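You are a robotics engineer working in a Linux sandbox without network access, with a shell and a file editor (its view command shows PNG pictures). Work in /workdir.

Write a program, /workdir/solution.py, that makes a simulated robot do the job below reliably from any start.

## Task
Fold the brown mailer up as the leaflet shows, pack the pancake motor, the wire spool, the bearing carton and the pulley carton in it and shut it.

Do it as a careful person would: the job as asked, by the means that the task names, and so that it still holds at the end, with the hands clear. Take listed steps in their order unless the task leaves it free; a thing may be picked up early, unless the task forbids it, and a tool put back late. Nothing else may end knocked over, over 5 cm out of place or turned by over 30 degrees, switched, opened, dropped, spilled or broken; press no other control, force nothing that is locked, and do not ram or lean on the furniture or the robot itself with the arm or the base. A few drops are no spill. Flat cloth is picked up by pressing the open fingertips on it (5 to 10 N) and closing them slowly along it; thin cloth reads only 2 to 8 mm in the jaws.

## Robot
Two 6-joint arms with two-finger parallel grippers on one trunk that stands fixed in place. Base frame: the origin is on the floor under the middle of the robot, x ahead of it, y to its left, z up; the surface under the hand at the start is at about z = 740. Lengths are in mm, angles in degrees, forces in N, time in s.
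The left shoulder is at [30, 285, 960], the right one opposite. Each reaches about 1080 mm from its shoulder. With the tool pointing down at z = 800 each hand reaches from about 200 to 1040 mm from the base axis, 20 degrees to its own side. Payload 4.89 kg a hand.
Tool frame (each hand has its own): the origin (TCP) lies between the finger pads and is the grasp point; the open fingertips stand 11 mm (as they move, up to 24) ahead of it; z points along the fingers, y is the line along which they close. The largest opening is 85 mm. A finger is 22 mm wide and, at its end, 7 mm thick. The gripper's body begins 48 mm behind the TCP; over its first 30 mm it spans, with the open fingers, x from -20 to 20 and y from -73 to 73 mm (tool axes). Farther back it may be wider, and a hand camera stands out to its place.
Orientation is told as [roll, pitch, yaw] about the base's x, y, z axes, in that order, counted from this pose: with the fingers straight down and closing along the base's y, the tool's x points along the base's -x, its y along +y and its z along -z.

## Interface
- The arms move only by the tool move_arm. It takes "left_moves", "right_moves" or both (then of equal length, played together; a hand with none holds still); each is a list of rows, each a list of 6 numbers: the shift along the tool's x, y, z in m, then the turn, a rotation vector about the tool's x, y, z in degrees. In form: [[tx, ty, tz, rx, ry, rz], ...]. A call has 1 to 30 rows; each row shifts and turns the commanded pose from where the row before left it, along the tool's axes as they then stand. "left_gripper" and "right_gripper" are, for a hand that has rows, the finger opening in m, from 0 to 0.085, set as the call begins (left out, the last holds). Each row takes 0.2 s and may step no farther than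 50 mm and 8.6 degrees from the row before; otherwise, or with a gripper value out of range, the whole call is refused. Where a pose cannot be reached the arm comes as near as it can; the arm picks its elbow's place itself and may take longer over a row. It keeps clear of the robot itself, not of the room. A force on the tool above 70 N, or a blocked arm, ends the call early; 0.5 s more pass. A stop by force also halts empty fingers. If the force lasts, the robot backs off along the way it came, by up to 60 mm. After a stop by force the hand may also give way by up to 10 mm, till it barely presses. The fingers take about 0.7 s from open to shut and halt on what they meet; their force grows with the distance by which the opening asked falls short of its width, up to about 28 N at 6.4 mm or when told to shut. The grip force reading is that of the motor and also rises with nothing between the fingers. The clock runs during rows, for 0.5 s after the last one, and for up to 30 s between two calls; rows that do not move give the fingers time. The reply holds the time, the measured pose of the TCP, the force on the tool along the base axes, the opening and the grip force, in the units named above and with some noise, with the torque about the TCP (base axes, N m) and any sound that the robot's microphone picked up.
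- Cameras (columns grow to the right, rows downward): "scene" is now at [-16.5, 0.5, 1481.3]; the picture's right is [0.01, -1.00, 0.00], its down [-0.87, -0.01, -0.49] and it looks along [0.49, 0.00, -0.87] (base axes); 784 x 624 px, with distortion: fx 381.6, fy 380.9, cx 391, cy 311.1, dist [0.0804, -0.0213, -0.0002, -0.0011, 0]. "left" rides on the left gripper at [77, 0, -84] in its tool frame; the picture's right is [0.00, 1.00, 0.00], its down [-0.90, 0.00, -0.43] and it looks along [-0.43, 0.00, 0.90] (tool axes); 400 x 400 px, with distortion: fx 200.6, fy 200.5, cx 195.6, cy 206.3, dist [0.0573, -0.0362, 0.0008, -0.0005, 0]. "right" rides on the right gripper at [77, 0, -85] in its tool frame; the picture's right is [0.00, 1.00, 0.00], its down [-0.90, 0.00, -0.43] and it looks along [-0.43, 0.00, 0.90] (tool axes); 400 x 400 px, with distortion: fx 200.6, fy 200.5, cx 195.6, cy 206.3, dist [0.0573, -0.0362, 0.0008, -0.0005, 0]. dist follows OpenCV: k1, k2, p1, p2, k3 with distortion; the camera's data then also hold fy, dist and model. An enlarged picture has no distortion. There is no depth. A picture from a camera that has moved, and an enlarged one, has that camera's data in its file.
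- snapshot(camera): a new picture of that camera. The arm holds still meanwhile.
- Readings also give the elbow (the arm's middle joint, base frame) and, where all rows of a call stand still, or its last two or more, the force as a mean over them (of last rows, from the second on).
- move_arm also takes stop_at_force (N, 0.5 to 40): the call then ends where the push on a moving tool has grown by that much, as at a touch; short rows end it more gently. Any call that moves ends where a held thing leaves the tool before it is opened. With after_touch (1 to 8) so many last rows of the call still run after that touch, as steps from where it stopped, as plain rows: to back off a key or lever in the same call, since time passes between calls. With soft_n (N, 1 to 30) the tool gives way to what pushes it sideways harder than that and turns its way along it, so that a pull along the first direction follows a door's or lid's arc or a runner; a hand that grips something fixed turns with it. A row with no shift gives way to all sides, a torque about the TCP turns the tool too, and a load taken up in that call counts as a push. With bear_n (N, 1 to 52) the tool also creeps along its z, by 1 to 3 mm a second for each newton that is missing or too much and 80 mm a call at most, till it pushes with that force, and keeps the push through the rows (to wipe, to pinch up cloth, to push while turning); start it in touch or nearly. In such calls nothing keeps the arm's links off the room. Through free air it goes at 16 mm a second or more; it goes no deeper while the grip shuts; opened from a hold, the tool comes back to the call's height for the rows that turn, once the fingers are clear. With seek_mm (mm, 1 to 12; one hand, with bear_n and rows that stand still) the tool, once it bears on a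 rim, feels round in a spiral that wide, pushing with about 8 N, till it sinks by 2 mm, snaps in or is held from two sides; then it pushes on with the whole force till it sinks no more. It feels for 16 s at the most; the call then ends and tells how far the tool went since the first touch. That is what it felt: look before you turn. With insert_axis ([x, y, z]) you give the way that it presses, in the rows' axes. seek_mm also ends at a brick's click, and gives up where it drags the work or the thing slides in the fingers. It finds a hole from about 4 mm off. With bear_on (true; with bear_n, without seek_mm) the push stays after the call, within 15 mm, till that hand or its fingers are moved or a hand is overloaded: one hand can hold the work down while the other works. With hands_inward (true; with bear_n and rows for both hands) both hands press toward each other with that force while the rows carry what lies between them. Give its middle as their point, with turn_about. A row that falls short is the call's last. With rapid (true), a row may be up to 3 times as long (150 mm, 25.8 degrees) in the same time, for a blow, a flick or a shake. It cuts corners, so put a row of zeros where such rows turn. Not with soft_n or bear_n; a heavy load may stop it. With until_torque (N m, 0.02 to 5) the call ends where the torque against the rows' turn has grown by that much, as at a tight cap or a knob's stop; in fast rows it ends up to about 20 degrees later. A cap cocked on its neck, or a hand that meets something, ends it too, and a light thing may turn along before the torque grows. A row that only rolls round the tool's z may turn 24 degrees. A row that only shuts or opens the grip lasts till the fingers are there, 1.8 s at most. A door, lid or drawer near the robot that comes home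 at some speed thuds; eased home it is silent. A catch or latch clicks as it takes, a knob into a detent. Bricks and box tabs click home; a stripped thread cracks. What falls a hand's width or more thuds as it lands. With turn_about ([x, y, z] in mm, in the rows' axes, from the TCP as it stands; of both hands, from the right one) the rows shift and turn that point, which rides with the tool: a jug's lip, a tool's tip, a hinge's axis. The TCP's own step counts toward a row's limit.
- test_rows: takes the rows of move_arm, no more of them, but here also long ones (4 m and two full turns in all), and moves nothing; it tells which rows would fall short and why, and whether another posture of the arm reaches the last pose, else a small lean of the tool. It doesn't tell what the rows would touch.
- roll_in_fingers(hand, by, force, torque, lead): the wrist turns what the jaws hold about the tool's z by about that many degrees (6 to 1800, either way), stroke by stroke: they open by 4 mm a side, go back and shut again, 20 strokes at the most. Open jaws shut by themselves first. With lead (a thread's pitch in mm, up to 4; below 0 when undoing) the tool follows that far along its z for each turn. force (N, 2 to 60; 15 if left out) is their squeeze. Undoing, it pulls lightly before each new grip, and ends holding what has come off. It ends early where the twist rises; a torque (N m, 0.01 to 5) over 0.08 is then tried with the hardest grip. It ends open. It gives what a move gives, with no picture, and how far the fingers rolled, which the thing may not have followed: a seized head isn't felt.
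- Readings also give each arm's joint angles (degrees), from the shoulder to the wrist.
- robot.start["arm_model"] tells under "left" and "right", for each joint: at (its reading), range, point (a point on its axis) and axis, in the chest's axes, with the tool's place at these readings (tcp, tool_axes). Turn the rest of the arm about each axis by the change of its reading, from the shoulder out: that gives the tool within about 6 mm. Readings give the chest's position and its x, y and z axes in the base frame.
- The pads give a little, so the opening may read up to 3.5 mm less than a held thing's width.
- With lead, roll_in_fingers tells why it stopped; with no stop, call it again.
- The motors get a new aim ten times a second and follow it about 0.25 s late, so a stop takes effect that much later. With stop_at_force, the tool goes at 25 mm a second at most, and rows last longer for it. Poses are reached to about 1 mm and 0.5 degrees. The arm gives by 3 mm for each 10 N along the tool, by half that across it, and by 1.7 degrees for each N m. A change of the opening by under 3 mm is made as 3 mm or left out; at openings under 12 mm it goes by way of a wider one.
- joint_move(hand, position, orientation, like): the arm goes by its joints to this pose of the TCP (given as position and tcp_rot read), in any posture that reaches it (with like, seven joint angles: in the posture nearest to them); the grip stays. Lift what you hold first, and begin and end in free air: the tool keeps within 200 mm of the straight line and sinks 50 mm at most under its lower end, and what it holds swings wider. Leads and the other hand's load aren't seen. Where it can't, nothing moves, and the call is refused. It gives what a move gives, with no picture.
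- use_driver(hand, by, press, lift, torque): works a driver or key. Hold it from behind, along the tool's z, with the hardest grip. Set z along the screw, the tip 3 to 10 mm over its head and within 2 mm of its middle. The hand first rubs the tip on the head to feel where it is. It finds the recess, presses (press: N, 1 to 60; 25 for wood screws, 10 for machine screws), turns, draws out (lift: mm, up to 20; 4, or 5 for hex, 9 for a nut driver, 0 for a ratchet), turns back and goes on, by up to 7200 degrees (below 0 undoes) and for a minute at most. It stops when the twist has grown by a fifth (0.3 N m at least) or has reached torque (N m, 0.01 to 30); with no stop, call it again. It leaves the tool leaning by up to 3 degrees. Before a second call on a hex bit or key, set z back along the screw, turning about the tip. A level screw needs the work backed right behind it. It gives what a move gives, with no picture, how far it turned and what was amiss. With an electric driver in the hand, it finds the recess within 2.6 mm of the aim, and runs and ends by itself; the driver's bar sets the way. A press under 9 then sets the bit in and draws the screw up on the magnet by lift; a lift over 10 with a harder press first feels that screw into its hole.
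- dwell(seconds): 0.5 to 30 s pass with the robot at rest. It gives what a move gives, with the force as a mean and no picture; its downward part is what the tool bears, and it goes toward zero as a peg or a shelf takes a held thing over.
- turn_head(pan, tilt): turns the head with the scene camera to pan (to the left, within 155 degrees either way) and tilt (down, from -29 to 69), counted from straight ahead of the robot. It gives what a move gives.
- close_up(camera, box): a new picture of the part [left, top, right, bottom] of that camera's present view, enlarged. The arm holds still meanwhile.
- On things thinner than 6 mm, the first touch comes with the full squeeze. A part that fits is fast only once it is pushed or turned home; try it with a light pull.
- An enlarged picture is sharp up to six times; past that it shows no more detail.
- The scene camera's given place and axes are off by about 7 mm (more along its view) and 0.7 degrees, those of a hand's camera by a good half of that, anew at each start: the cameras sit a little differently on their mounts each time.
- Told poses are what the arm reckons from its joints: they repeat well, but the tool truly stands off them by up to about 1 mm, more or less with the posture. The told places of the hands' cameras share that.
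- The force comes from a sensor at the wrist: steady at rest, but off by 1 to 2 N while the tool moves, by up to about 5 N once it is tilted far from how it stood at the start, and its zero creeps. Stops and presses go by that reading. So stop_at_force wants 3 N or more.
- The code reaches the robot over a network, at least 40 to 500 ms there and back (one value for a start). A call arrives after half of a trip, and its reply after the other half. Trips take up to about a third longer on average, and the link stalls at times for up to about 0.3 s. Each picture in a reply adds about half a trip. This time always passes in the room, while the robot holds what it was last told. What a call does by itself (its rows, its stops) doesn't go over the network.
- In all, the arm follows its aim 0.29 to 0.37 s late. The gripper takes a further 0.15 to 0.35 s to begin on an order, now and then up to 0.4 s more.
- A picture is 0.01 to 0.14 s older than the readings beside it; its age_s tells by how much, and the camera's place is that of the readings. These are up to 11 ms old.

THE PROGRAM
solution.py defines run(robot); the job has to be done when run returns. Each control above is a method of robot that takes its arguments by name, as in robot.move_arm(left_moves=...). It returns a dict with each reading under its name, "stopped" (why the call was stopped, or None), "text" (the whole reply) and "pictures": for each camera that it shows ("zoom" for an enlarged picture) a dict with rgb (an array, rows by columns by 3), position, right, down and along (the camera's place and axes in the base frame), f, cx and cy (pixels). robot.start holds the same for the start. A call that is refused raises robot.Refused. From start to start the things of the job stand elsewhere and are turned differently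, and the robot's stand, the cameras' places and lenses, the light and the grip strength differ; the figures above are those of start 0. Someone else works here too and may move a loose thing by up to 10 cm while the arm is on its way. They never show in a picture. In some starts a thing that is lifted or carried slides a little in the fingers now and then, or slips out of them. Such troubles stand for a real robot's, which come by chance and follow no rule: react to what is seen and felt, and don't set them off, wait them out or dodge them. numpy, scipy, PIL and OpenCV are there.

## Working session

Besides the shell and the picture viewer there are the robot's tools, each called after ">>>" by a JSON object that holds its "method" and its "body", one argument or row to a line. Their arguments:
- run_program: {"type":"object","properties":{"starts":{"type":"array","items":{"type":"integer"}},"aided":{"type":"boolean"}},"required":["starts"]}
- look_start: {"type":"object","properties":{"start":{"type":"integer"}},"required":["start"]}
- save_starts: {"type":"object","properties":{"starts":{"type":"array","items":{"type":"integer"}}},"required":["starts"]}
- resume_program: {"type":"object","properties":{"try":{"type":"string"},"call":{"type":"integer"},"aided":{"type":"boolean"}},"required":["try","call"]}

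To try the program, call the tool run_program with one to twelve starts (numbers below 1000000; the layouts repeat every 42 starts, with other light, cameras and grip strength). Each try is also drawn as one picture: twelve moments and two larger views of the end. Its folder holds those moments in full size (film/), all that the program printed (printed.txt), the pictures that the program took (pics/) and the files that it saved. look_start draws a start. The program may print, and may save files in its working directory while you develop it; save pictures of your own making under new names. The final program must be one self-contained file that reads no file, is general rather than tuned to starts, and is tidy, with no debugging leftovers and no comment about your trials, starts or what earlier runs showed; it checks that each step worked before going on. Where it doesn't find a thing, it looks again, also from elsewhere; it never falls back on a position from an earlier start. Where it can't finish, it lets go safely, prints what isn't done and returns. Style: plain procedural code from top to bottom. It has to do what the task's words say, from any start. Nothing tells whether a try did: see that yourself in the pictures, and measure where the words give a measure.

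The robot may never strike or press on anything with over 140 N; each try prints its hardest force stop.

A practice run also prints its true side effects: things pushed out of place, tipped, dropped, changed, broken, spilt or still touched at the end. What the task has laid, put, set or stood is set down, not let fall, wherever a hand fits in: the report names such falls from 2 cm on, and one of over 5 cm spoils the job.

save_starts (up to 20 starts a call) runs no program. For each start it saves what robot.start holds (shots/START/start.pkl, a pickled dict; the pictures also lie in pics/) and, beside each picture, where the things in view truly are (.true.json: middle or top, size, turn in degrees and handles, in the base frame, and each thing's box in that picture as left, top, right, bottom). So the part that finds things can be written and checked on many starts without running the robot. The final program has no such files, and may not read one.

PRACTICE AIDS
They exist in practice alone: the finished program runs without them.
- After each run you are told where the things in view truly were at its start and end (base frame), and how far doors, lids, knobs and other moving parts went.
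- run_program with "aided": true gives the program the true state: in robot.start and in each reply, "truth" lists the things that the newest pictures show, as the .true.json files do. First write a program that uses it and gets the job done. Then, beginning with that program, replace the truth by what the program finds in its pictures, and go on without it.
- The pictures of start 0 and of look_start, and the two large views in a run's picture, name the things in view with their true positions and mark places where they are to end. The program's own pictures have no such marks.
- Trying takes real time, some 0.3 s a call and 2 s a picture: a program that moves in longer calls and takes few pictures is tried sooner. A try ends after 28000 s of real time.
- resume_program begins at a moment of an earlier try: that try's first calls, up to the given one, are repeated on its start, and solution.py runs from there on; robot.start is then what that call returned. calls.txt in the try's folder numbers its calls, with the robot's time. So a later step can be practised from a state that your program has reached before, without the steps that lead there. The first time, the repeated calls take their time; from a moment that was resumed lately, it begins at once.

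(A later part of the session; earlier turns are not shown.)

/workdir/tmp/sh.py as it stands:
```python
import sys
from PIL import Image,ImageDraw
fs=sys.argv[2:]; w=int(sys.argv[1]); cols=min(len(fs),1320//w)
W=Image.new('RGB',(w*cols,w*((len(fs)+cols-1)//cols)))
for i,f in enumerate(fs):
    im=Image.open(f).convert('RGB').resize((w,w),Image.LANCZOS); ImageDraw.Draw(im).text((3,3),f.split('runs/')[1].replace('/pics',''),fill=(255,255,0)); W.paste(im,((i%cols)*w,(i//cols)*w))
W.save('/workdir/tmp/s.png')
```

>>> {"method": "run_program", "body": {
  "starts": [91,121,42,63,73,82]
}}

```text
start 91: the program ran to its end; ended at 754 s after 387 calls; force stops 0; side effects: none; picture: runs/070_start91/film.png
truly, at the start (base frame, mm): brown mailer middle [385.0, 189.0, 741.0], turned -75.0 degrees; pancake motor middle [417.0, -171.0, 764.0], turned -125.0 degrees; brown mailer inside top [389.0, 190.0, 743.0], turned -75.0 degrees; wire spool middle [374.0, -233.0, 758.0], turned -125.0 degrees; bearing carton middle [348.0, -123.0, 758.0], turned -125.0 degrees; pulley carton middle [305.0, -186.0, 759.0], turned -125.0 degrees; mailer leaflet middle [772.0, 155.0, 873.0], turned -88.0 degrees; brown mailer tuck flap middle [626.0, 255.0, 741.0], turned to -0.0 degrees (shut 90.0, open 0.0); brown mailer lid middle [549.0, 234.0, 741.0], turned to -0.0 degrees (shut 90.0, open 0.0); brown mailer left lid wing middle [522.0, 334.0, 741.0], turned to 0.0 degrees (shut 90.0, open 0.0); brown mailer back wall middle [468.0, 212.0, 741.0], turned to -0.0 degrees (shut 90.0, open 0.0); brown mailer right lid wing middle [577.0, 135.0, 741.0], turned to 0.0 degrees (shut 90.0, open 0.0); brown mailer left back ear middle [436.0, 322.0, 741.0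], turned to 0.0 degrees (shut 90.0, open 0.0); brown mailer right back ear middle [497.0, 101.0, 741.0], turned to 0.0 degrees (shut 90.0, open 0.0); brown mailer left outer wall middle [353.0, 307.0, 741.0], turned to -0.0 degrees (shut 90.0, open 0.0); brown mailer left wall top middle [344.0, 339.0, 741.0], turned to 0.0 degrees (shut 90.0, open 0.0)
truly, at the end (base frame, mm): brown mailer middle [418.0, 171.0, 741.0], turned -92.0 degrees; spares board middle [361.0, -178.0, 744.0], turned -125.0 degrees; brown mailer left wall top middle [422.0, 261.0, 799.0], turned to 92.8 degrees (shut 90.0, open 0.0); brown mailer right wall top middle [415.0, 81.0, 799.0], turned to 90.9 degrees (shut 90.0, open 0.0); brown mailer left outer wall middle [422.0, 265.0, 771.0], turned to 89.5 degrees (shut 90.0, open 0.0); brown mailer left lid wing middle [422.0, 252.0, 776.0], turned to 92.1 degrees (shut 90.0, open 0.0); brown mailer left inner wall middle [421.0, 258.0, 771.0], turned to 86.4 degrees (shut 90.0, open 0.0); brown mailer right outer wall middle [415.0, 78.0, 771.0], turned to 89.5 degrees (shut 90.0, open 0.0); brown mailer right inner wall middle [415.0, 85.0, 771.0], turned to 88.4 degrees (shut 90.0, open 0.0); brown mailer right lid wing middle [416.0, 90.0, 776.0], turned to 91.8 degrees (shut 90.0, open 0.0); blue shop towel middle [519.0, 677.0, 754.0], its own corners [[542.0, 669.0, 741.0], [575.0, 736.0, 743.0], [553.0, 696.0, 761.0], [436.0, 594.0, 741.0]], 29% lying open; brown mailer lid middle [419.0, 171.0, 797.0], turned to 91.2 degrees (shut 90.0, open 0.0); brown mailer back wall middle [474.0, 169.0, 771.0], turned to 91.1 degrees (shut 90.0, open 0.0); brown mailer tuck flap middle [365.0, 173.0, 769.0], turned to 88.3 degrees (shut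 90.0, open 0.0); brown mailer front wall middle [362.0, 173.0, 770.0], turned to 89.3 degrees (shut 90.0, open 0.0)
truly, parts that move: brown mailer tuck flap turns from 90 (shut) to 0 (open) degrees: -0 at the start, -10.8 to 115.6 on the way, 88.3 at the end; brown mailer lid turns from 90 (shut) to 0 (open) degrees: -0 at the start, -74.8 to 91.3 on the way, 91.2 at the end; brown mailer left lid wing turns from 90 (shut) to 0 (open) degrees: 0 at the start, 0 to 156.5 on the way, 92.1 at the end; brown mailer back wall turns from 90 (shut) to 0 (open) degrees: -0 at the start, -0.1 to 162.1 on the way, 91.1 at the end; brown mailer right lid wing turns from 90 (shut) to 0 (open) degrees: 0 at the start, 0 to 156 on the way, 91.8 at the end; brown mailer left back ear turns from 90 (shut) to 0 (open) degrees: 0 at the start, -78.9 to 152.1 on the way, 89.5 at the end; brown mailer right back ear turns from 90 (shut) to 0 (open) degrees: 0 at the start, -78.9 to 156.2 on the way, 89.5 at the end; brown mailer left outer wall turns from 90 (shut) to 0 (open) degrees: -0 at the start, -0 to 90.5 on the way, 89.5 at the end
Trying to pack the pancake motor: it is no longer where it was.
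Trying to pack the pancake motor: it slipped from the fingers.
The mailer is folded, packed and shut.

start 121: the program ran to its end; ended at 763 s after 358 calls; force stops 0; side effects: none; picture: runs/070_start121/film.png
truly, at the start (base frame, mm): brown mailer middle [338.0, 129.0, 741.0], turned -125.0 degrees; pancake motor middle [395.0, -135.0, 764.0], turned -90.0 degrees; brown mailer inside top [341.0, 126.0, 743.0], turned -125.0 degrees; wire spool middle [395.0, -211.0, 758.0], turned -90.0 degrees; bearing carton middle [311.0, -135.0, 758.0], turned -90.0 degrees; pulley carton middle [311.0, -211.0, 759.0], turned -90.0 degrees; mailer leaflet middle [764.0, 144.0, 873.0], turned -96.0 degrees; brown mailer left lid wing middle [537.0, 115.0, 741.0], turned to 0.0 degrees (shut 90.0, open 0.0); brown mailer left back ear middle [473.0, 174.0, 741.0], turned to 0.0 degrees (shut 90.0, open 0.0); brown mailer tuck flap middle [542.0, -15.0, 741.0], turned to -0.0 degrees (shut 90.0, open 0.0); brown mailer lid middle [477.0, 31.0, 741.0], turned to -0.0 degrees (shut 90.0, open 0.0); brown mailer back wall middle [408.0, 79.0, 741.0], turned to -0.0 degrees (shut 90.0, open 0.0); brown mailer left wall top middle [427.0, 255.0, 741.0], turned to 0.0 degrees (shut 90.0, open 0.0); brown mailer left inner wall middle [446.0, 281.0, 741.0], turned to 0.0 degrees (shut 90.0, open 0.0); brown mailer left outer wall middle [409.0, 229.0, 741.0], turned to -0.0 degrees (shut 90.0, open 0.0); brown mailer right lid wing middle [418.0, -54.0, 741.0], turned to 0.0 degrees (shut 90.0, open 0.0)
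truly, at the end (base frame, mm): brown mailer middle [416.0, 171.0, 741.0], turned -91.0 degrees; spares board middle [353.0, -173.0, 744.0], turned -90.0 degrees; brown mailer left wall top middle [418.0, 261.0, 799.0], turned to 93.0 degrees (shut 90.0, open 0.0); brown mailer right wall top middle [414.0, 80.0, 799.0], turned to 92.5 degrees (shut 90.0, open 0.0); brown mailer left outer wall middle [418.0, 264.0, 771.0], turned to 89.5 degrees (shut 90.0, open 0.0); brown mailer left lid wing middle [418.0, 253.0, 776.0], turned to 89.8 degrees (shut 90.0, open 0.0); brown mailer left inner wall middle [418.0, 257.0, 771.0], turned to 86.3 degrees (shut 90.0, open 0.0); brown mailer right outer wall middle [414.0, 77.0, 771.0], turned to 89.5 degrees (shut 90.0, open 0.0); brown mailer right inner wall middle [414.0, 84.0, 771.0], turned to 86.8 degrees (shut 90.0, open 0.0); brown mailer right lid wing middle [414.0, 90.0, 776.0], turned to 93.8 degrees (shut 90.0, open 0.0); blue shop towel middle [519.0, 677.0, 754.0], its own corners [[542.0, 669.0, 741.0], [575.0, 736.0, 743.0], [553.0, 696.0, 761.0], [436.0, 594.0, 741.0]], 29% lying open; brown mailer lid middle [416.0, 171.0, 797.0], turned to 91.2 degrees (shut 90.0, open 0.0); brown mailer back wall middle [472.0, 169.0, 771.0], turned to 91.2 degrees (shut 90.0, open 0.0); brown mailer tuck flap middle [362.0, 172.0, 769.0], turned to 88.4 degrees (shut 90.0, open 0.0); brown mailer front wall middle [359.0, 172.0, 770.0], turned to 89.2 degrees (shut 90.0, open 0.0); mailer leaflet middle [764.0, 144.0, 873.0], turned -96.0 degrees
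truly, parts that move: brown mailer left lid wing turns from 90 (shut) to 0 (open) degrees: 0 at the start, 0 to 152.4 on the way, 89.8 at the end; brown mailer left back ear turns from 90 (shut) to 0 (open) degrees: 0 at the start, -78.9 to 154.7 on the way, 89.5 at the end; brown mailer tuck flap turns from 90 (shut) to 0 (open) degrees: -0 at the start, -10.6 to 115.3 on the way, 88.4 at the end; brown mailer lid turns from 90 (shut) to 0 (open) degrees: -0 at the start, -73.1 to 91.2 on the way, 91.2 at the end; brown mailer back wall turns from 90 (shut) to 0 (open) degrees: -0 at the start, -0 to 162.1 on the way, 91.2 at the end; brown mailer left wall top turns from 90 (shut) to 0 (open) degrees: 0 at the start, 0 to 99.3 on the way, 93 at the end; brown mailer left inner wall turns from 90 (shut) to 0 (open) degrees: 0 at the start, 0 to 109.6 on the way, 86.3 at the end; brown mailer left outer wall turns from 90 (shut) to 0 (open) degrees: -0 at the start, -0.1 to 90.5 on the way, 89.5 at the end
The mailer is folded, packed and shut.

start 42: the program ran to its end; ended at 778 s after 410 calls; force stops 1, the hardest at 70 N; side effects: none; picture: runs/070_start42/film.png
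truly, at the start (base frame, mm): brown mailer middle [360.0, 152.0, 741.0], turned -83.0 degrees; pancake motor middle [409.0, -132.0, 764.0], turned -97.0 degrees; brown mailer inside top [364.0, 153.0, 743.0], turned -83.0 degrees; wire spool middle [400.0, -207.0, 758.0], turned -97.0 degrees; bearing carton middle [326.0, -122.0, 758.0], turned -97.0 degrees; pulley carton middle [317.0, -197.0, 759.0], turned -97.0 degrees; brown mailer lid middle [528.0, 174.0, 741.0], turned to -0.0 degrees (shut 90.0, open 0.0); brown mailer right lid wing middle [542.0, 72.0, 741.0], turned to 0.0 degrees (shut 90.0, open 0.0); brown mailer tuck flap middle [607.0, 184.0, 741.0], turned to -0.0 degrees (shut 90.0, open 0.0); mailer leaflet middle [758.0, 172.0, 873.0], turned -88.0 degrees; brown mailer back wall middle [445.0, 163.0, 741.0], turned to -0.0 degrees (shut 90.0, open 0.0); brown mailer right back ear middle [458.0, 49.0, 741.0], turned to 0.0 degrees (shut 90.0, open 0.0); brown mailer left lid wing middle [516.0, 276.0, 741.0], turned to 0.0 degrees (shut 90.0, open 0.0); brown mailer left back ear middle [429.0, 277.0, 741.0], turned to 0.0 degrees (shut 90.0, open 0.0); brown mailer right outer wall middle [375.0, 31.0, 741.0], turned to -0.0 degrees (shut 90.0, open 0.0); brown mailer right wall top middle [379.0, -1.0, 741.0], turned to 0.0 degrees (shut 90.0, open 0.0)
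truly, at the end (base frame, mm): brown mailer middle [417.0, 173.0, 741.0], turned -91.0 degrees; spares board middle [363.0, -164.0, 744.0], turned -97.0 degrees; brown mailer left wall top middle [419.0, 263.0, 799.0], turned to 92.6 degrees (shut 90.0, open 0.0); brown mailer right wall top middle [415.0, 83.0, 800.0], turned to 87.9 degrees (shut 90.0, open 0.0); brown mailer left outer wall middle [419.0, 266.0, 771.0], turned to 89.5 degrees (shut 90.0, open 0.0); brown mailer left lid wing middle [419.0, 254.0, 776.0], turned to 91.6 degrees (shut 90.0, open 0.0); brown mailer left inner wall middle [419.0, 259.0, 771.0], turned to 86.7 degrees (shut 90.0, open 0.0); brown mailer right outer wall middle [415.0, 79.0, 771.0], turned to 89.5 degrees (shut 90.0, open 0.0); brown mailer right inner wall middle [415.0, 86.0, 771.0], turned to 91.4 degrees (shut 90.0, open 0.0); brown mailer right lid wing middle [416.0, 92.0, 776.0], turned to 92.3 degrees (shut 90.0, open 0.0); blue shop towel middle [519.0, 677.0, 754.0], its own corners [[542.0, 669.0, 741.0], [575.0, 736.0, 743.0], [553.0, 696.0, 761.0], [436.0, 594.0, 741.0]], 29% lying open; brown mailer lid middle [418.0, 173.0, 797.0], turned to 91.4 degrees (shut 90.0, open 0.0); brown mailer back wall middle [473.0, 172.0, 771.0], turned to 91.0 degrees (shut 90.0, open 0.0); brown mailer tuck flap middle [363.0, 174.0, 769.0], turned to 88.2 degrees (shut 90.0, open 0.0); brown mailer front wall middle [360.0, 174.0, 770.0], turned to 89.3 degrees (shut 90.0, open 0.0); mailer leaflet middle [758.0, 172.0, 873.0], turned -88.0 degrees
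truly, parts that move: brown mailer lid turns from 90 (shut) to 0 (open) degrees: -0 at the start, -75.1 to 91.4 on the way, 91.4 at the end; brown mailer right lid wing turns from 90 (shut) to 0 (open) degrees: 0 at the start, 0 to 156.7 on the way, 92.3 at the end; brown mailer tuck flap turns from 90 (shut) to 0 (open) degrees: -0 at the start, -10.1 to 115.8 on the way, 88.2 at the end; brown mailer back wall turns from 90 (shut) to 0 (open) degrees: -0 at the start, -0 to 162.1 on the way, 91 at the end; brown mailer right back ear turns from 90 (shut) to 0 (open) degrees: 0 at the start, -78.9 to 153.4 on the way, 89.5 at the end; brown mailer left lid wing turns from 90 (shut) to 0 (open) degrees: 0 at the start, 0 to 155.6 on the way, 91.6 at the end; brown mailer left back ear turns from 90 (shut) to 0 (open) degrees: 0 at the start, -78.9 to 153 on the way, 89.5 at the end; brown mailer right outer wall turns from 90 (shut) to 0 (open) degrees: -0 at the start, -0 to 90.5 on the way, 89.5 at the end
Trying to roll the right side wall in: a hand met something.
Trying to roll the right side wall in: the tabs did not click in.
The mailer is folded, packed and shut.

start 63: the program ran to its end; ended at 653 s after 348 calls; force stops 0; side effects: none; picture: runs/070_start63/film.png
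truly, at the start (base frame, mm): brown mailer middle [343.0, 215.0, 741.0], turned -58.0 degrees; pancake motor middle [403.0, -174.0, 764.0], turned -96.0 degrees; brown mailer inside top [346.0, 217.0, 743.0], turned -58.0 degrees; wire spool middle [394.0, -249.0, 758.0], turned -96.0 degrees; bearing carton middle [319.0, -164.0, 758.0], turned -96.0 degrees; pulley carton middle [311.0, -240.0, 759.0], turned -96.0 degrees; mailer leaflet middle [771.0, 161.0, 873.0], turned -86.0 degrees; brown mailer tuck flap middle [556.0, 346.0, 741.0], turned to -0.0 degrees (shut 90.0, open 0.0); brown mailer right lid wing middle [542.0, 216.0, 741.0], turned to 0.0 degrees (shut 90.0, open 0.0); brown mailer lid middle [487.0, 304.0, 741.0], turned to -0.0 degrees (shut 90.0, open 0.0); brown mailer right back ear middle [475.0, 161.0, 741.0], turned to 0.0 degrees (shut 90.0, open 0.0); brown mailer left lid wing middle [434.0, 392.0, 741.0], turned to 0.0 degrees (shut 90.0, open 0.0); brown mailer back wall middle [416.0, 260.0, 741.0], turned to -0.0 degrees (shut 90.0, open 0.0); spares board middle [357.0, -207.0, 744.0], turned -96.0 degrees
truly, at the end (base frame, mm): brown mailer middle [415.0, 171.0, 741.0], turned -91.0 degrees; spares board middle [357.0, -207.0, 744.0], turned -96.0 degrees; brown mailer left wall top middle [417.0, 261.0, 799.0], turned to 92.6 degrees (shut 90.0, open 0.0); brown mailer right wall top middle [414.0, 81.0, 799.0], turned to 92.0 degrees (shut 90.0, open 0.0); brown mailer left outer wall middle [417.0, 265.0, 771.0], turned to 89.5 degrees (shut 90.0, open 0.0); brown mailer left lid wing middle [417.0, 253.0, 776.0], turned to 91.0 degrees (shut 90.0, open 0.0); brown mailer left inner wall middle [417.0, 258.0,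 771.0], turned to 86.7 degrees (shut 90.0, open 0.0); brown mailer right outer wall middle [414.0, 78.0, 771.0], turned to 89.5 degrees (shut 90.0, open 0.0); brown mailer right inner wall middle [414.0, 85.0, 771.0], turned to 87.3 degrees (shut 90.0, open 0.0); brown mailer right lid wing middle [415.0, 90.0, 776.0], turned to 92.5 degrees (shut 90.0, open 0.0); blue shop towel middle [519.0, 677.0, 754.0], its own corners [[542.0, 669.0, 741.0], [575.0, 736.0, 743.0], [553.0, 696.0, 761.0], [436.0, 594.0, 741.0]], 29% lying open; brown mailer lid middle [416.0, 171.0, 797.0], turned to 91.3 degrees (shut 90.0, open 0.0); brown mailer back wall middle [471.0, 170.0, 771.0], turned to 91.1 degrees (shut 90.0, open 0.0); brown mailer tuck flap middle [362.0, 172.0, 769.0], turned to 88.2 degrees (shut 90.0, open 0.0); brown mailer front wall middle [358.0, 172.0, 770.0], turned to 89.3 degrees (shut 90.0, open 0.0)
truly, parts that move: brown mailer tuck flap turns from 90 (shut) to 0 (open) degrees: -0 at the start, -10.6 to 115.6 on the way, 88.2 at the end; brown mailer right lid wing turns from 90 (shut) to 0 (open) degrees: 0 at the start, 0 to 157.1 on the way, 92.5 at the end; brown mailer lid turns from 90 (shut) to 0 (open) degrees: -0 at the start, -74 to 91.3 on the way, 91.3 at the end; brown mailer right back ear turns from 90 (shut) to 0 (open) degrees: 0 at the start, -78.8 to 152.5 on the way, 89.5 at the end; brown mailer left lid wing turns from 90 (shut) to 0 (open) degrees: 0 at the start, 0 to 154.7 on the way, 91 at the end; brown mailer back wall turns from 90 (shut) to 0 (open) degrees: -0 at the start, -0.1 to 162.1 on the way, 91.1 at the end; brown mailer right outer wall turns from 90 (shut) to 0 (open) degrees: -0 at the start, -0 to 90.5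 on the way, 89.5 at the end; brown mailer front wall turns from 90 (shut) to 0 (open) degrees: 0 at the start, 0 to 161 on the way, 89.3 at the end
The mailer is folded, packed and shut.

start 73: the program ran to its end; ended at 681 s after 365 calls; force stops 0; side effects: none; picture: runs/070_start73/film.png
truly, at the start (base frame, mm): brown mailer middle [363.0, 158.0, 741.0], turned -54.0 degrees; pancake motor middle [414.0, -119.0, 764.0], turned -76.0 degrees; brown mailer inside top [366.0, 161.0, 743.0], turned -54.0 degrees; wire spool middle [432.0, -192.0, 758.0], turned -76.0 degrees; bearing carton middle [332.0, -140.0, 758.0], turned -76.0 degrees; pulley carton middle [351.0, -213.0, 759.0], turned -76.0 degrees; brown mailer right lid wing middle [562.0, 175.0, 741.0], turned to 0.0 degrees (shut 90.0, open 0.0); brown mailer right back ear middle [499.0, 115.0, 741.0], turned to 0.0 degrees (shut 90.0, open 0.0); brown mailer lid middle [501.0, 258.0, 741.0], turned to -0.0 degrees (shut 90.0, open 0.0); mailer leaflet middle [767.0, 183.0, 873.0], turned -89.0 degrees; brown mailer back wall middle [433.0, 209.0, 741.0], turned to -0.0 degrees (shut 90.0, open 0.0); brown mailer right outer wall middle [435.0, 59.0, 741.0], turned to -0.0 degrees (shut 90.0, open 0.0); brown mailer tuck flap middle [566.0, 305.0, 741.0], turned to -0.0 degrees (shut 90.0, open 0.0); brown mailer right wall top middle [454.0, 33.0, 741.0], turned to 0.0 degrees (shut 90.0, open 0.0); brown mailer right inner wall middle [473.0, 7.0, 741.0], turned to 0.0 degrees (shut 90.0, open 0.0); brown mailer left lid wing middle [441.0, 342.0, 741.0], turned to 0.0 degrees (shut 90.0, open 0.0)
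truly, at the end (base frame, mm): brown mailer middle [417.0, 173.0, 741.0], turned -91.0 degrees; spares board middle [382.0, -166.0, 744.0], turned -76.0 degrees; brown mailer left wall top middle [418.0, 263.0, 799.0], turned to 92.3 degrees (shut 90.0, open 0.0); brown mailer right wall top middle [415.0, 82.0, 799.0], turned to 91.6 degrees (shut 90.0, open 0.0); brown mailer left outer wall middle [418.0, 266.0, 771.0], turned to 89.5 degrees (shut 90.0, open 0.0); brown mailer left lid wing middle [419.0, 254.0, 776.0], turned to 91.4 degrees (shut 90.0, open 0.0); brown mailer left inner wall middle [418.0, 259.0, 771.0], turned to 87.0 degrees (shut 90.0, open 0.0); brown mailer right outer wall middle [415.0, 79.0, 771.0], turned to 89.5 degrees (shut 90.0, open 0.0); brown mailer right inner wall middle [415.0, 86.0, 771.0], turned to 87.7 degrees (shut 90.0, open 0.0); brown mailer right lid wing middle [415.0, 92.0, 776.0], turned to 93.0 degrees (shut 90.0, open 0.0); blue shop towel middle [520.0, 677.0, 754.0], its own corners [[543.0, 669.0, 741.0], [576.0, 736.0, 743.0], [553.0, 695.0, 761.0], [436.0, 594.0, 741.0]], 29% lying open; brown mailer lid middle [417.0, 173.0, 797.0], turned to 91.2 degrees (shut 90.0, open 0.0); brown mailer back wall middle [472.0, 171.0, 771.0], turned to 91.2 degrees (shut 90.0, open 0.0); brown mailer tuck flap middle [363.0, 174.0, 769.0], turned to 88.3 degrees (shut 90.0, open 0.0); brown mailer front wall middle [360.0, 174.0, 770.0], turned to 89.2 degrees (shut 90.0, open 0.0); mailer leaflet middle [767.0, 183.0, 873.0], turned -89.0 degrees
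truly, parts that move: brown mailer right lid wing turns from 90 (shut) to 0 (open) degrees: 0 at the start, 0 to 157.8 on the way, 93 at the end; brown mailer right back ear turns from 90 (shut) to 0 (open) degrees: 0 at the start, -78.8 to 154.9 on the way, 89.5 at the end; brown mailer lid turns from 90 (shut) to 0 (open) degrees: -0 at the start, -74.4 to 91.2 on the way, 91.2 at the end; brown mailer back wall turns from 90 (shut) to 0 (open) degrees: -0 at the start, -0.1 to 162.1 on the way, 91.2 at the end; brown mailer right outer wall turns from 90 (shut) to 0 (open) degrees: -0 at the start, -0 to 90.5 on the way, 89.5 at the end; brown mailer tuck flap turns from 90 (shut) to 0 (open) degrees: -0 at the start, -10.1 to 115.7 on the way, 88.3 at the end; brown mailer right wall top turns from 90 (shut) to 0 (open) degrees: 0 at the start, 0 to 98.4 on the way, 91.6 at the end; brown mailer right inner wall turns from 90 (shut) to 0 (open) degrees: 0 at the start, 0 to 111 on the way, 87.7 at the end
Trying to pack the pulley carton: it is no longer where it was.
The mailer is folded, packed and shut.

start 82: the program ran to its end; ended at 654 s after 354 calls; force stops 0; side effects: none; picture: runs/070_start82/film.png
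truly, at the start (base frame, mm): brown mailer middle [392.0, 162.0, 741.0], turned -53.0 degrees; pancake motor middle [403.0, -157.0, 764.0], turned -84.0 degrees; brown mailer inside top [395.0, 165.0, 743.0], turned -53.0 degrees; wire spool middle [411.0, -232.0, 758.0], turned -84.0 degrees; bearing carton middle [320.0, -165.0, 758.0], turned -84.0 degrees; pulley carton middle [327.0, -241.0, 759.0], turned -84.0 degrees; brown mailer right back ear middle [528.0, 121.0, 741.0], turned to 0.0 degrees (shut 90.0, open 0.0); brown mailer right lid wing middle [590.0, 182.0, 741.0], turned to 0.0 degrees (shut 90.0, open 0.0); brown mailer back wall middle [460.0, 214.0, 741.0], turned to -0.0 degrees (shut 90.0, open 0.0); brown mailer lid middle [527.0, 264.0, 741.0], turned to -0.0 degrees (shut 90.0, open 0.0); brown mailer right outer wall middle [465.0, 65.0, 741.0], turned to -0.0 degrees (shut 90.0, open 0.0); mailer leaflet middle [761.0, 182.0, 873.0], turned -88.0 degrees; brown mailer right wall top middle [485.0, 39.0, 741.0], turned to 0.0 degrees (shut 90.0, open 0.0); brown mailer right inner wall middle [504.0, 13.0, 741.0], turned to 0.0 degrees (shut 90.0, open 0.0); brown mailer tuck flap middle [591.0, 312.0, 741.0], turned to -0.0 degrees (shut 90.0, open 0.0); brown mailer right front ear middle [393.0, 20.0, 741.0], turned to -0.0 degrees (shut 90.0, open 0.0)
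truly, at the end (base frame, mm): brown mailer middle [416.0, 170.0, 741.0], turned -91.0 degrees; spares board middle [365.0, -199.0, 744.0], turned -84.0 degrees; brown mailer left wall top middle [418.0, 261.0, 800.0], turned to 90.4 degrees (shut 90.0, open 0.0); brown mailer right wall top middle [414.0, 80.0, 799.0], turned to 93.0 degrees (shut 90.0, open 0.0); brown mailer left outer wall middle [418.0, 264.0, 771.0], turned to 89.5 degrees (shut 90.0, open 0.0); brown mailer left lid wing middle [418.0, 253.0, 776.0], turned to 89.0 degrees (shut 90.0, open 0.0); brown mailer left inner wall middle [418.0, 257.0, 771.0], turned to 88.8 degrees (shut 90.0, open 0.0); brown mailer right outer wall middle [414.0, 77.0, 771.0], turned to 89.5 degrees (shut 90.0, open 0.0); brown mailer right inner wall middle [414.0, 84.0, 771.0], turned to 86.3 degrees (shut 90.0, open 0.0); brown mailer right lid wing middle [415.0, 89.0, 776.0], turned to 92.7 degrees (shut 90.0, open 0.0); blue shop towel middle [520.0, 677.0, 754.0], its own corners [[543.0, 669.0, 741.0], [576.0, 736.0, 743.0], [553.0, 695.0, 761.0], [436.0, 594.0, 741.0]], 29% lying open; brown mailer lid middle [417.0, 170.0, 797.0], turned to 91.3 degrees (shut 90.0, open 0.0); brown mailer back wall middle [472.0, 169.0, 771.0], turned to 91.1 degrees (shut 90.0, open 0.0); brown mailer tuck flap middle [362.0, 172.0, 769.0], turned to 88.3 degrees (shut 90.0, open 0.0); brown mailer front wall middle [359.0, 172.0, 770.0], turned to 89.3 degrees (shut 90.0, open 0.0); mailer leaflet middle [761.0, 182.0, 873.0], turned -88.0 degrees
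truly, parts that move: brown mailer right back ear turns from 90 (shut) to 0 (open) degrees: 0 at the start, -78.8 to 154.3 on the way, 89.5 at the end; brown mailer right lid wing turns from 90 (shut) to 0 (open) degrees: 0 at the start, 0 to 157.5 on the way, 92.7 at the end; brown mailer back wall turns from 90 (shut) to 0 (open) degrees: -0 at the start, -0 to 162.2 on the way, 91.1 at the end; brown mailer lid turns from 90 (shut) to 0 (open) degrees: -0 at the start, -73.9 to 91.3 on the way, 91.3 at the end; brown mailer right outer wall turns from 90 (shut) to 0 (open) degrees: -0 at the start, -0 to 90.5 on the way, 89.5 at the end; brown mailer right wall top turns from 90 (shut) to 0 (open) degrees: 0 at the start, 0 to 98.9 on the way, 93 at the end; brown mailer right inner wall turns from 90 (shut) to 0 (open) degrees: 0 at the start, 0 to 99.2 on the way, 86.3 at the end; brown mailer tuck flap turns from 90 (shut) to 0 (open) degrees: -0 at the start, -11.7 to 115 on the way, 88.3 at the end
The mailer is folded, packed and shut.
```

```bash
cd /workdir; cat tmp/inbox.py; python3 tmp/inbox.py 070
```

```text
import sys,glob,json,subprocess,numpy as np
fs=[]
for d in sorted(glob.glob(f'runs/{sys.argv[1]}_start*')):
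    c=[]
    for f in sorted(glob.glob(d+'/pics/*_right.png')):
        j=json.load(open(f[:-4]+'.json')); p=np.array(j['position'])
        if abs(p[0]-420)<25 and abs(p[1]-46)<25 and 915<p[2]<975: c.append(f)
    fs.append(c[-1])
subprocess.run(['python3','tmp/sh.py','264',*fs])
```

View /workdir/tmp/s.png

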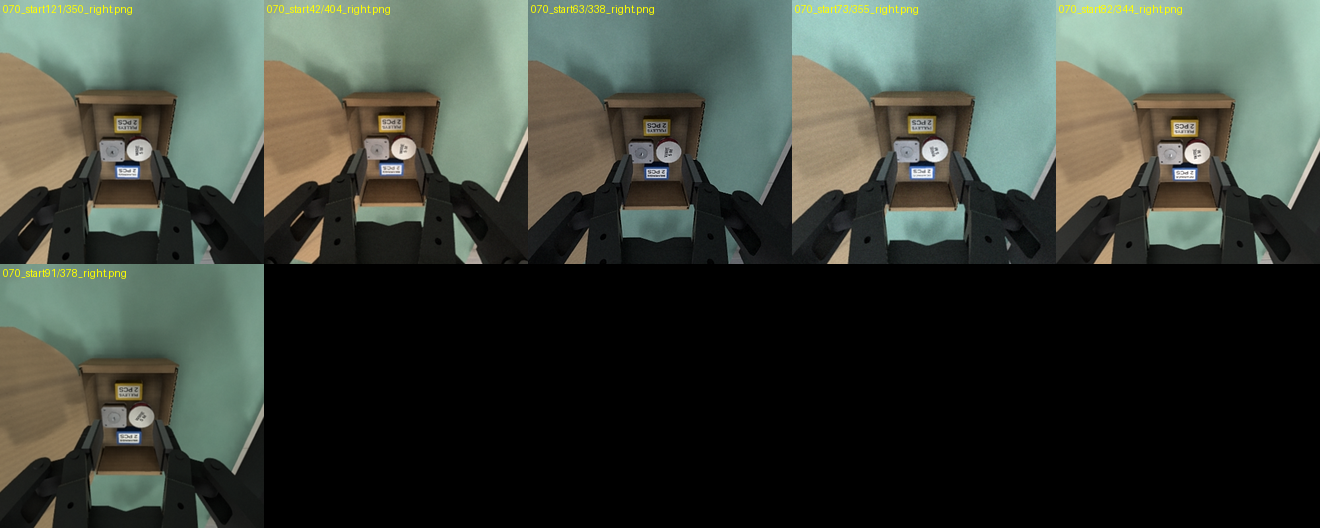

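```bash
cd /workdir && sed -n 420,800p solution.py
```

```text
                box[name] = likeliest(view, box, name, low, high)
            box, _, quality = fit([view], box, spread)
        results.append((quality, box))
        if quality > .75:
            break
    return max(results, key=lambda result: result[0])


def look(hand, doubts=None):
    """Bring the mailer's place and angles up to date from a hand's camera; if need be, from higher up."""
    pose = S['cmd'][hand]
    for rise in (0, 60, 120):
        if rise:
            go({hand: moved(pose, (0, 0, rise))})
        quality, box = match(picture(hand), doubts)
        if quality > .55:
            S['box'] = box
            return
    raise RuntimeError('the mailer was not where it should be')


def verify(hand, least, trouble):
    """Look at the creases that this step was to fold and require that they stand at the least angle."""
    look(hand, S['doubts'])
    require(min(S['box'][name] for name in S['doubts']) > least, trouble)


def find_mailer():
    """Find the blank from the head, or else from a raised hand; then each hand views it from three sides.

    These views also show how each hand's camera sits on its mount.
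    """
    for camera in ('scene', L):
        if camera == L:
            go({L: at((0, 0, 300), -90), R: PARK[R]}, {L: 85}, wait=1)
        view = picture(camera)
        box, _, quality = fit([view], search(view, S['box'], 200, 55), {'x': 20, 'y': 20, 'yaw': 10}, reaches=(6, 3))
        if quality > .4:
            break
    require(quality > .4, 'the flat mailer was not seen')
    S['box'] = box
    for hand in HANDS:
        su, views, frame = SIDE[hand], [], (*at((0, 50, 0), 0)[:2], -90)
        for point, cam in (((-60 * su, -10, 150), -90 - 85 * su), ((0, 20, 200), -90), ((60 * su, -10, 150), -90 + 90 * su)):
            go({hand: at(point, cam, frame=frame)}, {hand: 85}, wait=1)
            views.append(picture(hand))
        box, fix, quality = fit(views, S['box'], {'x': 20, 'y': 20, 'yaw': 5}, 4., (24, 12, 6, 3, 2.5))
        require(quality > .75, 'the views of the mailer did not agree')
        S['box'], S['fix'][hand] = box, S['fix'][hand] + fix
        if hand == L:
            park(L)


# ---------------------------------------------------------------- folding

def hold(hand, point, cam, lean, newton=38, above=(0, 0, 100), top=3):
    """Press the mailer down with the shut fingers, after a last look at it."""
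    def touch():
        return at((*point, top + bulge((0, 0, -1), cam, lean)), cam, lean)

    go({hand: moved(touch(), above)}, {hand: 0})
    if above[2] >= 70:
        look(hand)
    go({hand: [moved(touch(), above), moved(touch(), (0, 0, 6))]})
    idle = force(hand)
    c, s = cs(lean[1])
    give = -vec(*(cs(lean[0]) * s * c * .13), .3 * c * c + .17 * s * s)  # the arm's, per newton
    S['holder'] = hand, point
    go({hand: moved(touch(), give * newton)}, step=5)
    for _ in range(2):
        lacking = newton - (force(hand) - idle)[2]
        if lacking > 5:
            shift(hand, give * lacking, step=5)
    require(newton - 15 < (force(hand) - idle)[2] < newton + 20, 'the hand did not come down on the mailer')


def meet_edge(hand, finger, length, out, newton):
    """Set a finger on the table beside a flat flap and press its pad against the edge.

    Gives the force reading in free air and the distance from the crease at which the pad presses as asked.
    """
    go({hand: [finger(0, length + 8, behind=-70), finger(0, length + 8, behind=-5)]})
    idle = force(hand)
    go({hand: finger(0, length + 6, behind=2.8)}, step=3)
    depth = 2.8 - np.clip(((force(hand) - idle)[2] - 2) / 3.2, -.7, 2)
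    radius, lacking = length, 6
    for _ in range(6):
        radius -= np.clip(lacking / 2.8, -2.5, 2.5)
        go({hand: finger(0, radius, behind=depth)}, step=3)
        lacking = newton - (force(hand) - idle)[:2] @ cs(out)
        if abs(lacking) < 2:
            break
    require(lacking < 5, 'the finger missed the edge of the flap')
    return idle, radius


def lift(hand, crease, out, length, cam):
    """Raise a flat flap by rubbing a pad up its edge, then hook the fingertip under it.

    Gives the function that places this fingertip by the flap's angle and the distance from its crease.
    """
    def finger(angle, radius, behind=2, lower=0):
        return at(arc(crease, out, angle, radius, behind) - (0, 0, lower), cam, (out, 4.5), pad(cam, out, 60))

    go({hand: finger(0, length + 8, -90)}, {hand: 60})
    look(hand)
    idle, radius = meet_edge(hand, finger, length, out, 12.5)
    for angle in (10, 20, 30, 40):
        go({hand: [finger(angle - 5, radius), finger(angle, radius)]}, step=5)
        push = (force(hand) - idle) @ vec(*(cs(out) * cs(angle)[0]), cs(angle)[1])
        if push < 2:
            break
        radius += np.clip((push - 12.5) / 3.5, -2, 2)
    require(angle == 40, 'the pad slipped off the edge of the flap')
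    go({hand: [finger(angle, length + 6), finger(angle / 2, length + 10), finger(0, length + 8, 0)]}, step=20)
    go({hand: [finger(a, length - 3, 1.5, 9) for a in (12, 24, 36, 48, 60)] + [finger(70, length - 3, 1.5, 15)]}, step=9)
    return finger


def pinch(hand):
    go({}, {hand: 0}, wait=3)
    require(1.5 < gap(hand) < 8, 'the fingers missed the card')


def front_in_reach(margin):
    """Whether a finger gets in front of the front flap, with this margin to the robot's chest."""
    x, y = at((50, -134, 0), 0)[:2]
    return x > 210 + margin and y < 200 - margin


def slide_blank():
    """If the front flap lies too near the robot, slide the blank with open fingers astride each wing."""
    def astride(hand, w, frame=None):
        u, v, cam = (118.5, 182.5, 20) if hand == R else (-125, 170, -180)  # turned so, the right keeps off the board
        return at((u, v, w), cam, spot=(0, 0, tip(80)), frame=frame)

    if front_in_reach(10):
        return
    go({hand: astride(hand, 110) for hand in HANDS}, dict.fromkeys(HANDS, 80))
    look(R)
    go({hand: [astride(hand, 110), astride(hand, 7)] for hand in HANDS})
    idle = {hand: force(hand) for hand in HANDS}
    go({hand: astride(hand, -1.5) for hand in HANDS}, step=3)
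    depth = {hand: -1.5 + np.clip(((force(hand) - idle[hand])[2] - 6) / 3.2, -1.5, 2) for hand in HANDS}
    frames = [(*FLAT[:2], yaw) for yaw in np.linspace(S['box']['yaw'], FLAT[2], 7)]
    go({hand: [astride(hand, depth[hand], frame) for frame in [box_frame(), *frames]] for hand in HANDS}, step=12)
    note_frame(FLAT)
    go({hand: moved(S['cmd'][hand], (0, 0, 110)) for hand in HANDS})
    look(R)
    require(front_in_reach(0), 'the blank did not follow the fingers')


def fold_front():
    def pusher(angle):
        upright = arc((50, -56.5), -90, angle, 58, 1.5) - (0, 0, 12)
        return at(upright if angle <= 90 else arc((50, -56.5), -90, angle, 46, 1.5), 0, (0, 6), flank(0, 90))

    S['doubts'] = {'front': (0, 100)}
    park(R)
    hold(L, (-25, 20), -180, (110, 25))
    if S['box']['front'] < 25:
        finger = lift(R, (35, -56.5), -90, 58, 0)
        go({R: [finger(45, 58, 1.5, 9), finger(20, 68, 1.5), finger(20, 68, 1.5, -50)]}, step=30)
    go({R: moved(pusher(28), (0, -14, 50))}, {R: 0}, wait=3)
    shift(R, (0, 0, -50))
    go({R: [pusher(angle) for angle in np.linspace(28, 174, 13)]}, step=14)
    dwell(6)
    go({R: [pusher(angle) for angle in (150, 125, 100, 80)] + [moved(pusher(80), (0, -5, 60))]})
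    shift(L, (0, 0, 100))
    S['holder'] = None
    park(L)
    expect({'front': 91}, 4)
    expect({'left front ear': -44, 'right front ear': -44}, 10)
    go({R: at((35, -56.5, 130), 0)}, {R: 40})
    verify(R, 80, 'the front wall did not stay up')


def carry(goal):
    """Slide the mailer by its front wall to a place on the table."""
    S['doubts'] = {}
    if S['holder']:
        let_go()
    go({R: at((35, -56.5, 130), 0)}, {R: 40})
    look(R)
    go({R: [at((35, -56.5, 90), 0), at((35, -56.5, 28), 0)]})
    pinch(R)
    shift(R, (0, 0, 2))
    go({R: [at((35, -56.5, w), 0, frame=goal) for w in (30, 28)]}, step=20)
    note_frame(goal)
    go({}, {R: 40}, wait=2)
    go({R: at((35, -56.5, 130), 0)})
    look(R)
    require(np.all(np.abs(np.subtract(box_frame(), goal)) < (15, 15, 7)), 'the mailer slid from the fingers')


def raise_lid():
    """Take the tuck flap and pull the lid and the back wall up by it."""
    def by_tuck(angle):
        return at(arc((-15, 56.5), 90, angle, 167.5 - 4.5 * min(1, angle / 25)) + (0, 0, 20), -180)

    bent = 'tuck' in S['spread']
    if bent:
        expect({'back': 15, 'lid': 12, 'left back ear': 0, 'right back ear': 0}, 10)
        expect({'tuck': 40}, 25)
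    hold(R, (30, 135), 0, (-50, 27))
    if bent:  # the flap no longer lies flat, so a finger gets under it at once
        go({L: at((-15, 243, 140), -180)}, {L: 85}, wait=3)
        go({L: [at((-15, v, w), -180) for v, w in ((243, -8), (224, -8), (224, 8))]}, step=15)
    else:
        lift(L, (-15, 224), 90, 52, -180)
        expect({'tuck': 40}, 25)
    go({L: at((-15, 224, 21.5), -180)}, {L: 0}, step=6, wait=2)
    pinch(L)
    shift(R, (0, 0, 50))
    go({R: at((10, 20, 80), -60, (-75, 20))})
    hold(R, (10, -16), -90, (-75, 18), above=(0, 0, 40))
    go({L: [by_tuck(angle) for angle in np.linspace(8, 89, 8)]}, step=15)
    dwell(4)
    held = gap(L) > 1.5
    go({L: [by_tuck(70), by_tuck(50)]}, step=25)
    go({}, {L: 60}, wait=2)
    shift(L, (0, 0, 45))
    require(held, 'the tuck flap slid from the fingers')


def fold_back():
    """Push the back wall far over from behind; the holding hand bends the lid back on the way."""
    def behind(v, w, lean):
        return at((-5, v, w), -180, (90, lean), flank(-180, -90))

    def pusher(angle):
        return behind(*arc((0, 56.5), 90, angle, 49, 1.5)[1:], 48)

    S['doubts'] = {'back': (0, 100)}
    rearmost = local(placed(S['box'], POINTS))[:, 1].max()
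    if S['box']['back'] < 25 or rearmost > 215:  # too low for the hand to get behind it
        raise_lid()
    else:
        hold(R, (10, -16), -90, (-75, 18))
    go({L: behind(235, 195, 10)}, {L: 0}, wait=3)
    go({L: [behind(228, 130, 30), behind(150, 55, 48), behind(112, 28, 48)]})
    go({L: [pusher(angle) for angle in range(38, 147, 12)]}, step=12)
    go({L: [pusher(angle) for angle in (156, 166, 177)]}, step=5)
    dwell(6)
    go({L: [pusher(angle) for angle in (150, 125, 100, 75)] + [behind(150, 60, 45), behind(200, 100, 40)]}, step=25)
    go({R: [moved(S['cmd'][R], by) for by in ((3, -8, 40), (40, -20, 90))] + [at((120, -30, 150), -60, (-30, 10))]}, step=25)
    S['holder'] = None
    go({L: at((-140, 190, 220), -150, (120, 25)), R: at((60, -70, 150), 0)}, {R: 40})
    expect({'back': 92}, 4)
    expect({'lid': -39, 'tuck': 9}, 6)
    expect({'left back ear': -42, 'right back ear': -42}, 10)
    verify(R, 84, 'the back wall did not stay up')


def hold_base(hand, other):
    """Unless this hand does so already, let it hold the base down in the box while the other goes to a pose."""
    su = SIDE[hand]
    if S['holder'] == (hand, (45 * su, 0)):
        return
    if S['holder']:
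        shift(S['holder'][0], (0, 0, 120))
    go({OTHER[hand]: other, hand: at((55 * su, 0, 130), -90 + 90 * su, (90 - 90 * su, 10))})
    hold(hand, (45 * su, 0), -90 + 90 * su, (90 - 90 * su, 14), above=(0, 0, 120))


def sweep_ear(hand, sv):
    su = SIDE[hand]

    def finger(angle, back=0, raised=False):
        c, s = cs(angle)
        along, inward = vec(su * c, -sv * s, 0), vec(-su * s, -sv * c, 0)
        lean_u = su * np.interp(angle, (-60, 20), (54, 45) if sv > 0 else (36, 30))
        lean_v = sv * np.interp(angle, (-50, 10, 150), (-6, 2, -16))
        lean = np.degrees(np.arctan2(lean_v, lean_u)), np.hypot(lean_u, lean_v)
        height = np.interp(angle, (0, 80, 155), (14, 23, 13)) if raised else 13
        crease = vec(su * np.interp(angle, (-62, -10), (108, 90)), sv * 57.5, height)
        return at(crease + 38 * along - (1.5 + bulge(inward, -90, lean)) * inward, -90, lean, (0, 0, 24 + back))

    go({hand: [moved(finger(-62, back), (0, 16 if sv > 0 else -12, 0)) for back in (75, 0)] + [finger(-62)]})
    go({hand: [finger(angle, raised=True) for angle in np.linspace(-50, 155, 15)]}, step=14)
    dwell(5)
    go({hand: [finger(angle) for angle in (130, 105, 80, 65)] + [finger(65, 110)]}, step=25)


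def fold_ears(hand):
    su = SIDE[hand]
    S['doubts'] = {hand + ' back ear': (-48, 88), hand + ' front ear': (-48, 88)}
    hold_base(OTHER[hand], at((220 * su, 105, 120), -100, (90 - 90 * su, 45)))
    go({}, {hand: 0})
    sweep_ear(hand, 1)
    sweep_ear(hand, -1)
    expect(dict.fromkeys(S['doubts'], 88))
    go({hand: at((190 * su, 0, 120), -90)}, {hand: 50})
    verify(hand, 60, 'an ear did not stay in')


def side_pad(hand, point, lean, opening=50):
    """The pose with the outer finger's pad at a point (distance from the middle, ..., height) beside the box."""
    su = SIDE[hand]
    return at((su * point[0], 0, point[-1]), -90, (90 - 90 * su, lean), pad(-90, 90 - 90 * su, opening))


def raise_side(hand):
    """Lift a side flap's end, scoop the flap upright and start the crease at the top of its wall."""
    su, length = SIDE[hand], 120.2

    def flap(angle, radius, lean=4.5, behind=2):
        return side_pad(hand, arc((93.3, 0), 0, angle, radius, behind), lean)

    def end(angle, more=0):
        return side_pad(hand, arc((155, 0), 0, angle, radius - 61.7 + more, 2), 4.5 + angle / 3)

    def top(angle, distance, lean):
        return side_pad(hand, arc((93.3, 0), 0, angle, distance, 1.5) + (0, 0, 58), lean)

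    S['doubts'], S['clicks'] = {hand + ' outer': (0, 80)}, 0
    hold_base(OTHER[hand], at((215 * su, 0, 110), -90))
    go({hand: flap(0, length + 8, behind=-90)}, {hand: 50})
    _, radius = meet_edge(hand, flap, length, 90 - 90 * su, 9)
    go({hand: [end(angle, -angle / 30) for angle in range(7, 43, 7)]}, step=5, wait=5)
    go({hand: [end(36, 3), end(28, 10), flap(3, length + 10, 15), flap(0, length + 8, 20, -1.5)]}, step=15)
    go({hand: [flap(0, radius, 24, -2), flap(5, radius - 2, 36), flap(12, radius - 5, 48)]}, step=6)
    go({hand: [flap(20, radius - 8, 52), flap(30, radius - 16, 52)]}, step=8)
    go({hand: [flap(45, 92, 50), flap(65, 84, 45), flap(80, 82, 45), flap(93, 82, 45)]}, step=12)
    go({hand: [top(110, 25, 40), top(130, 26, 30), top(150, 27, 15), top(170, 29, 2)]}, step=7)
    dwell(3)
    go({hand: [top(150, 28, 10), top(120, 32, 20), flap(75, 92, 30), flap(60, 100, 35),
               side_pad(hand, (175, 125), 45)]}, step=20)
    expect({hand + ' outer': 52, hand + ' top': 30, hand + ' inner': 10}, 6)
    verify(hand, 35, 'the side flap did not come up')


def roll_side(hand):
    """Roll the inner wall over the ears between the two fingers, then press its tabs into their slots."""
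    su, walls = SIDE[hand], (hand + ' outer', hand + ' top', hand + ' inner')

    def fingers(u, w, lean, opening=40):
        return side_pad(hand, (u, w), lean, opening)

    S['doubts'] = {hand + ' outer': (30, 90)}
    hold_base(OTHER[hand], fingers(190, 125, 45))
    go({hand: [fingers(190, 80, 55), fingers(175, 45, 60)]}, {hand: 40})
    go({hand: [fingers(130, 45, 60), fingers(110, 45, 60), fingers(95, 45, 58)]}, step=12)
    go({hand: [fingers(94, 44, 25), fingers(94, 40, 10), fingers(94.5, 30, 0)]}, step=6)
    expect(dict(zip(walls, (89.5, 60, 90))), 15)
    go({hand: fingers(94.5, 16, 0, 27)}, {hand: 27}, step=6)
    shift(OTHER[hand], (0, 0, 19))  # let free, the box can centre itself between the fingers
    go({hand: fingers(94.8, 18, 0, 21)}, {hand: 21})
    shift(OTHER[hand], (0, 0, -11), step=4)
    go({hand: fingers(94.8, 20, 0, 15)}, {hand: 15})
    go({hand: [fingers(94.8, 22, 0, 9), fingers(94.8, 24, 0, 9)]}, {hand: 0}, wait=2)
    require(gap(hand) < 12, 'the inner wall jammed')
    go({hand: fingers(94.8, 8, 0, 9)}, step=4)
    go({}, {hand: 30}, wait=1)
    go({hand: [at((su * 88, 0, 100), -90), at((su * 130, 0, 140), -90)]})
    verify(hand, 80, 'the tabs missed their slots')
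    go({hand: at((su * 88, 0, 70), -90)}, {hand: 0}, wait=2)
    for depth in (49, 42):
        go({hand: at((su * 88, 0, depth), -90)}, step=4, wait=3)
        if S['clicks'] > 1:
            break
    go({hand: [at((su * 88, 0, 100), -90), at((su * 130, 0, 140), -90)]})
    require(S['clicks'], 'the tabs did not click in')
    expect(dict(zip(walls, (89.5, 93, 87))))


# ---------------------------------------------------------------- packing

# name: height, place in the box, camera's side there, height of the fingertips on it
ITEMS = {
    'pancake motor': (27, (0, 26), -90, 10),
    'wire spool': (18, (0, -21), -90, 6),
    'bearing carton': (18, (-47, 0), 0, 8),
    'pulley carton': (20, (47, 0), 0, 9),
}


def contours(mask):
    return cv2.findContours(mask.astype(np.uint8), cv2.RETR_EXTERNAL, cv2.CHAIN_APPROX_NONE)[0]
```

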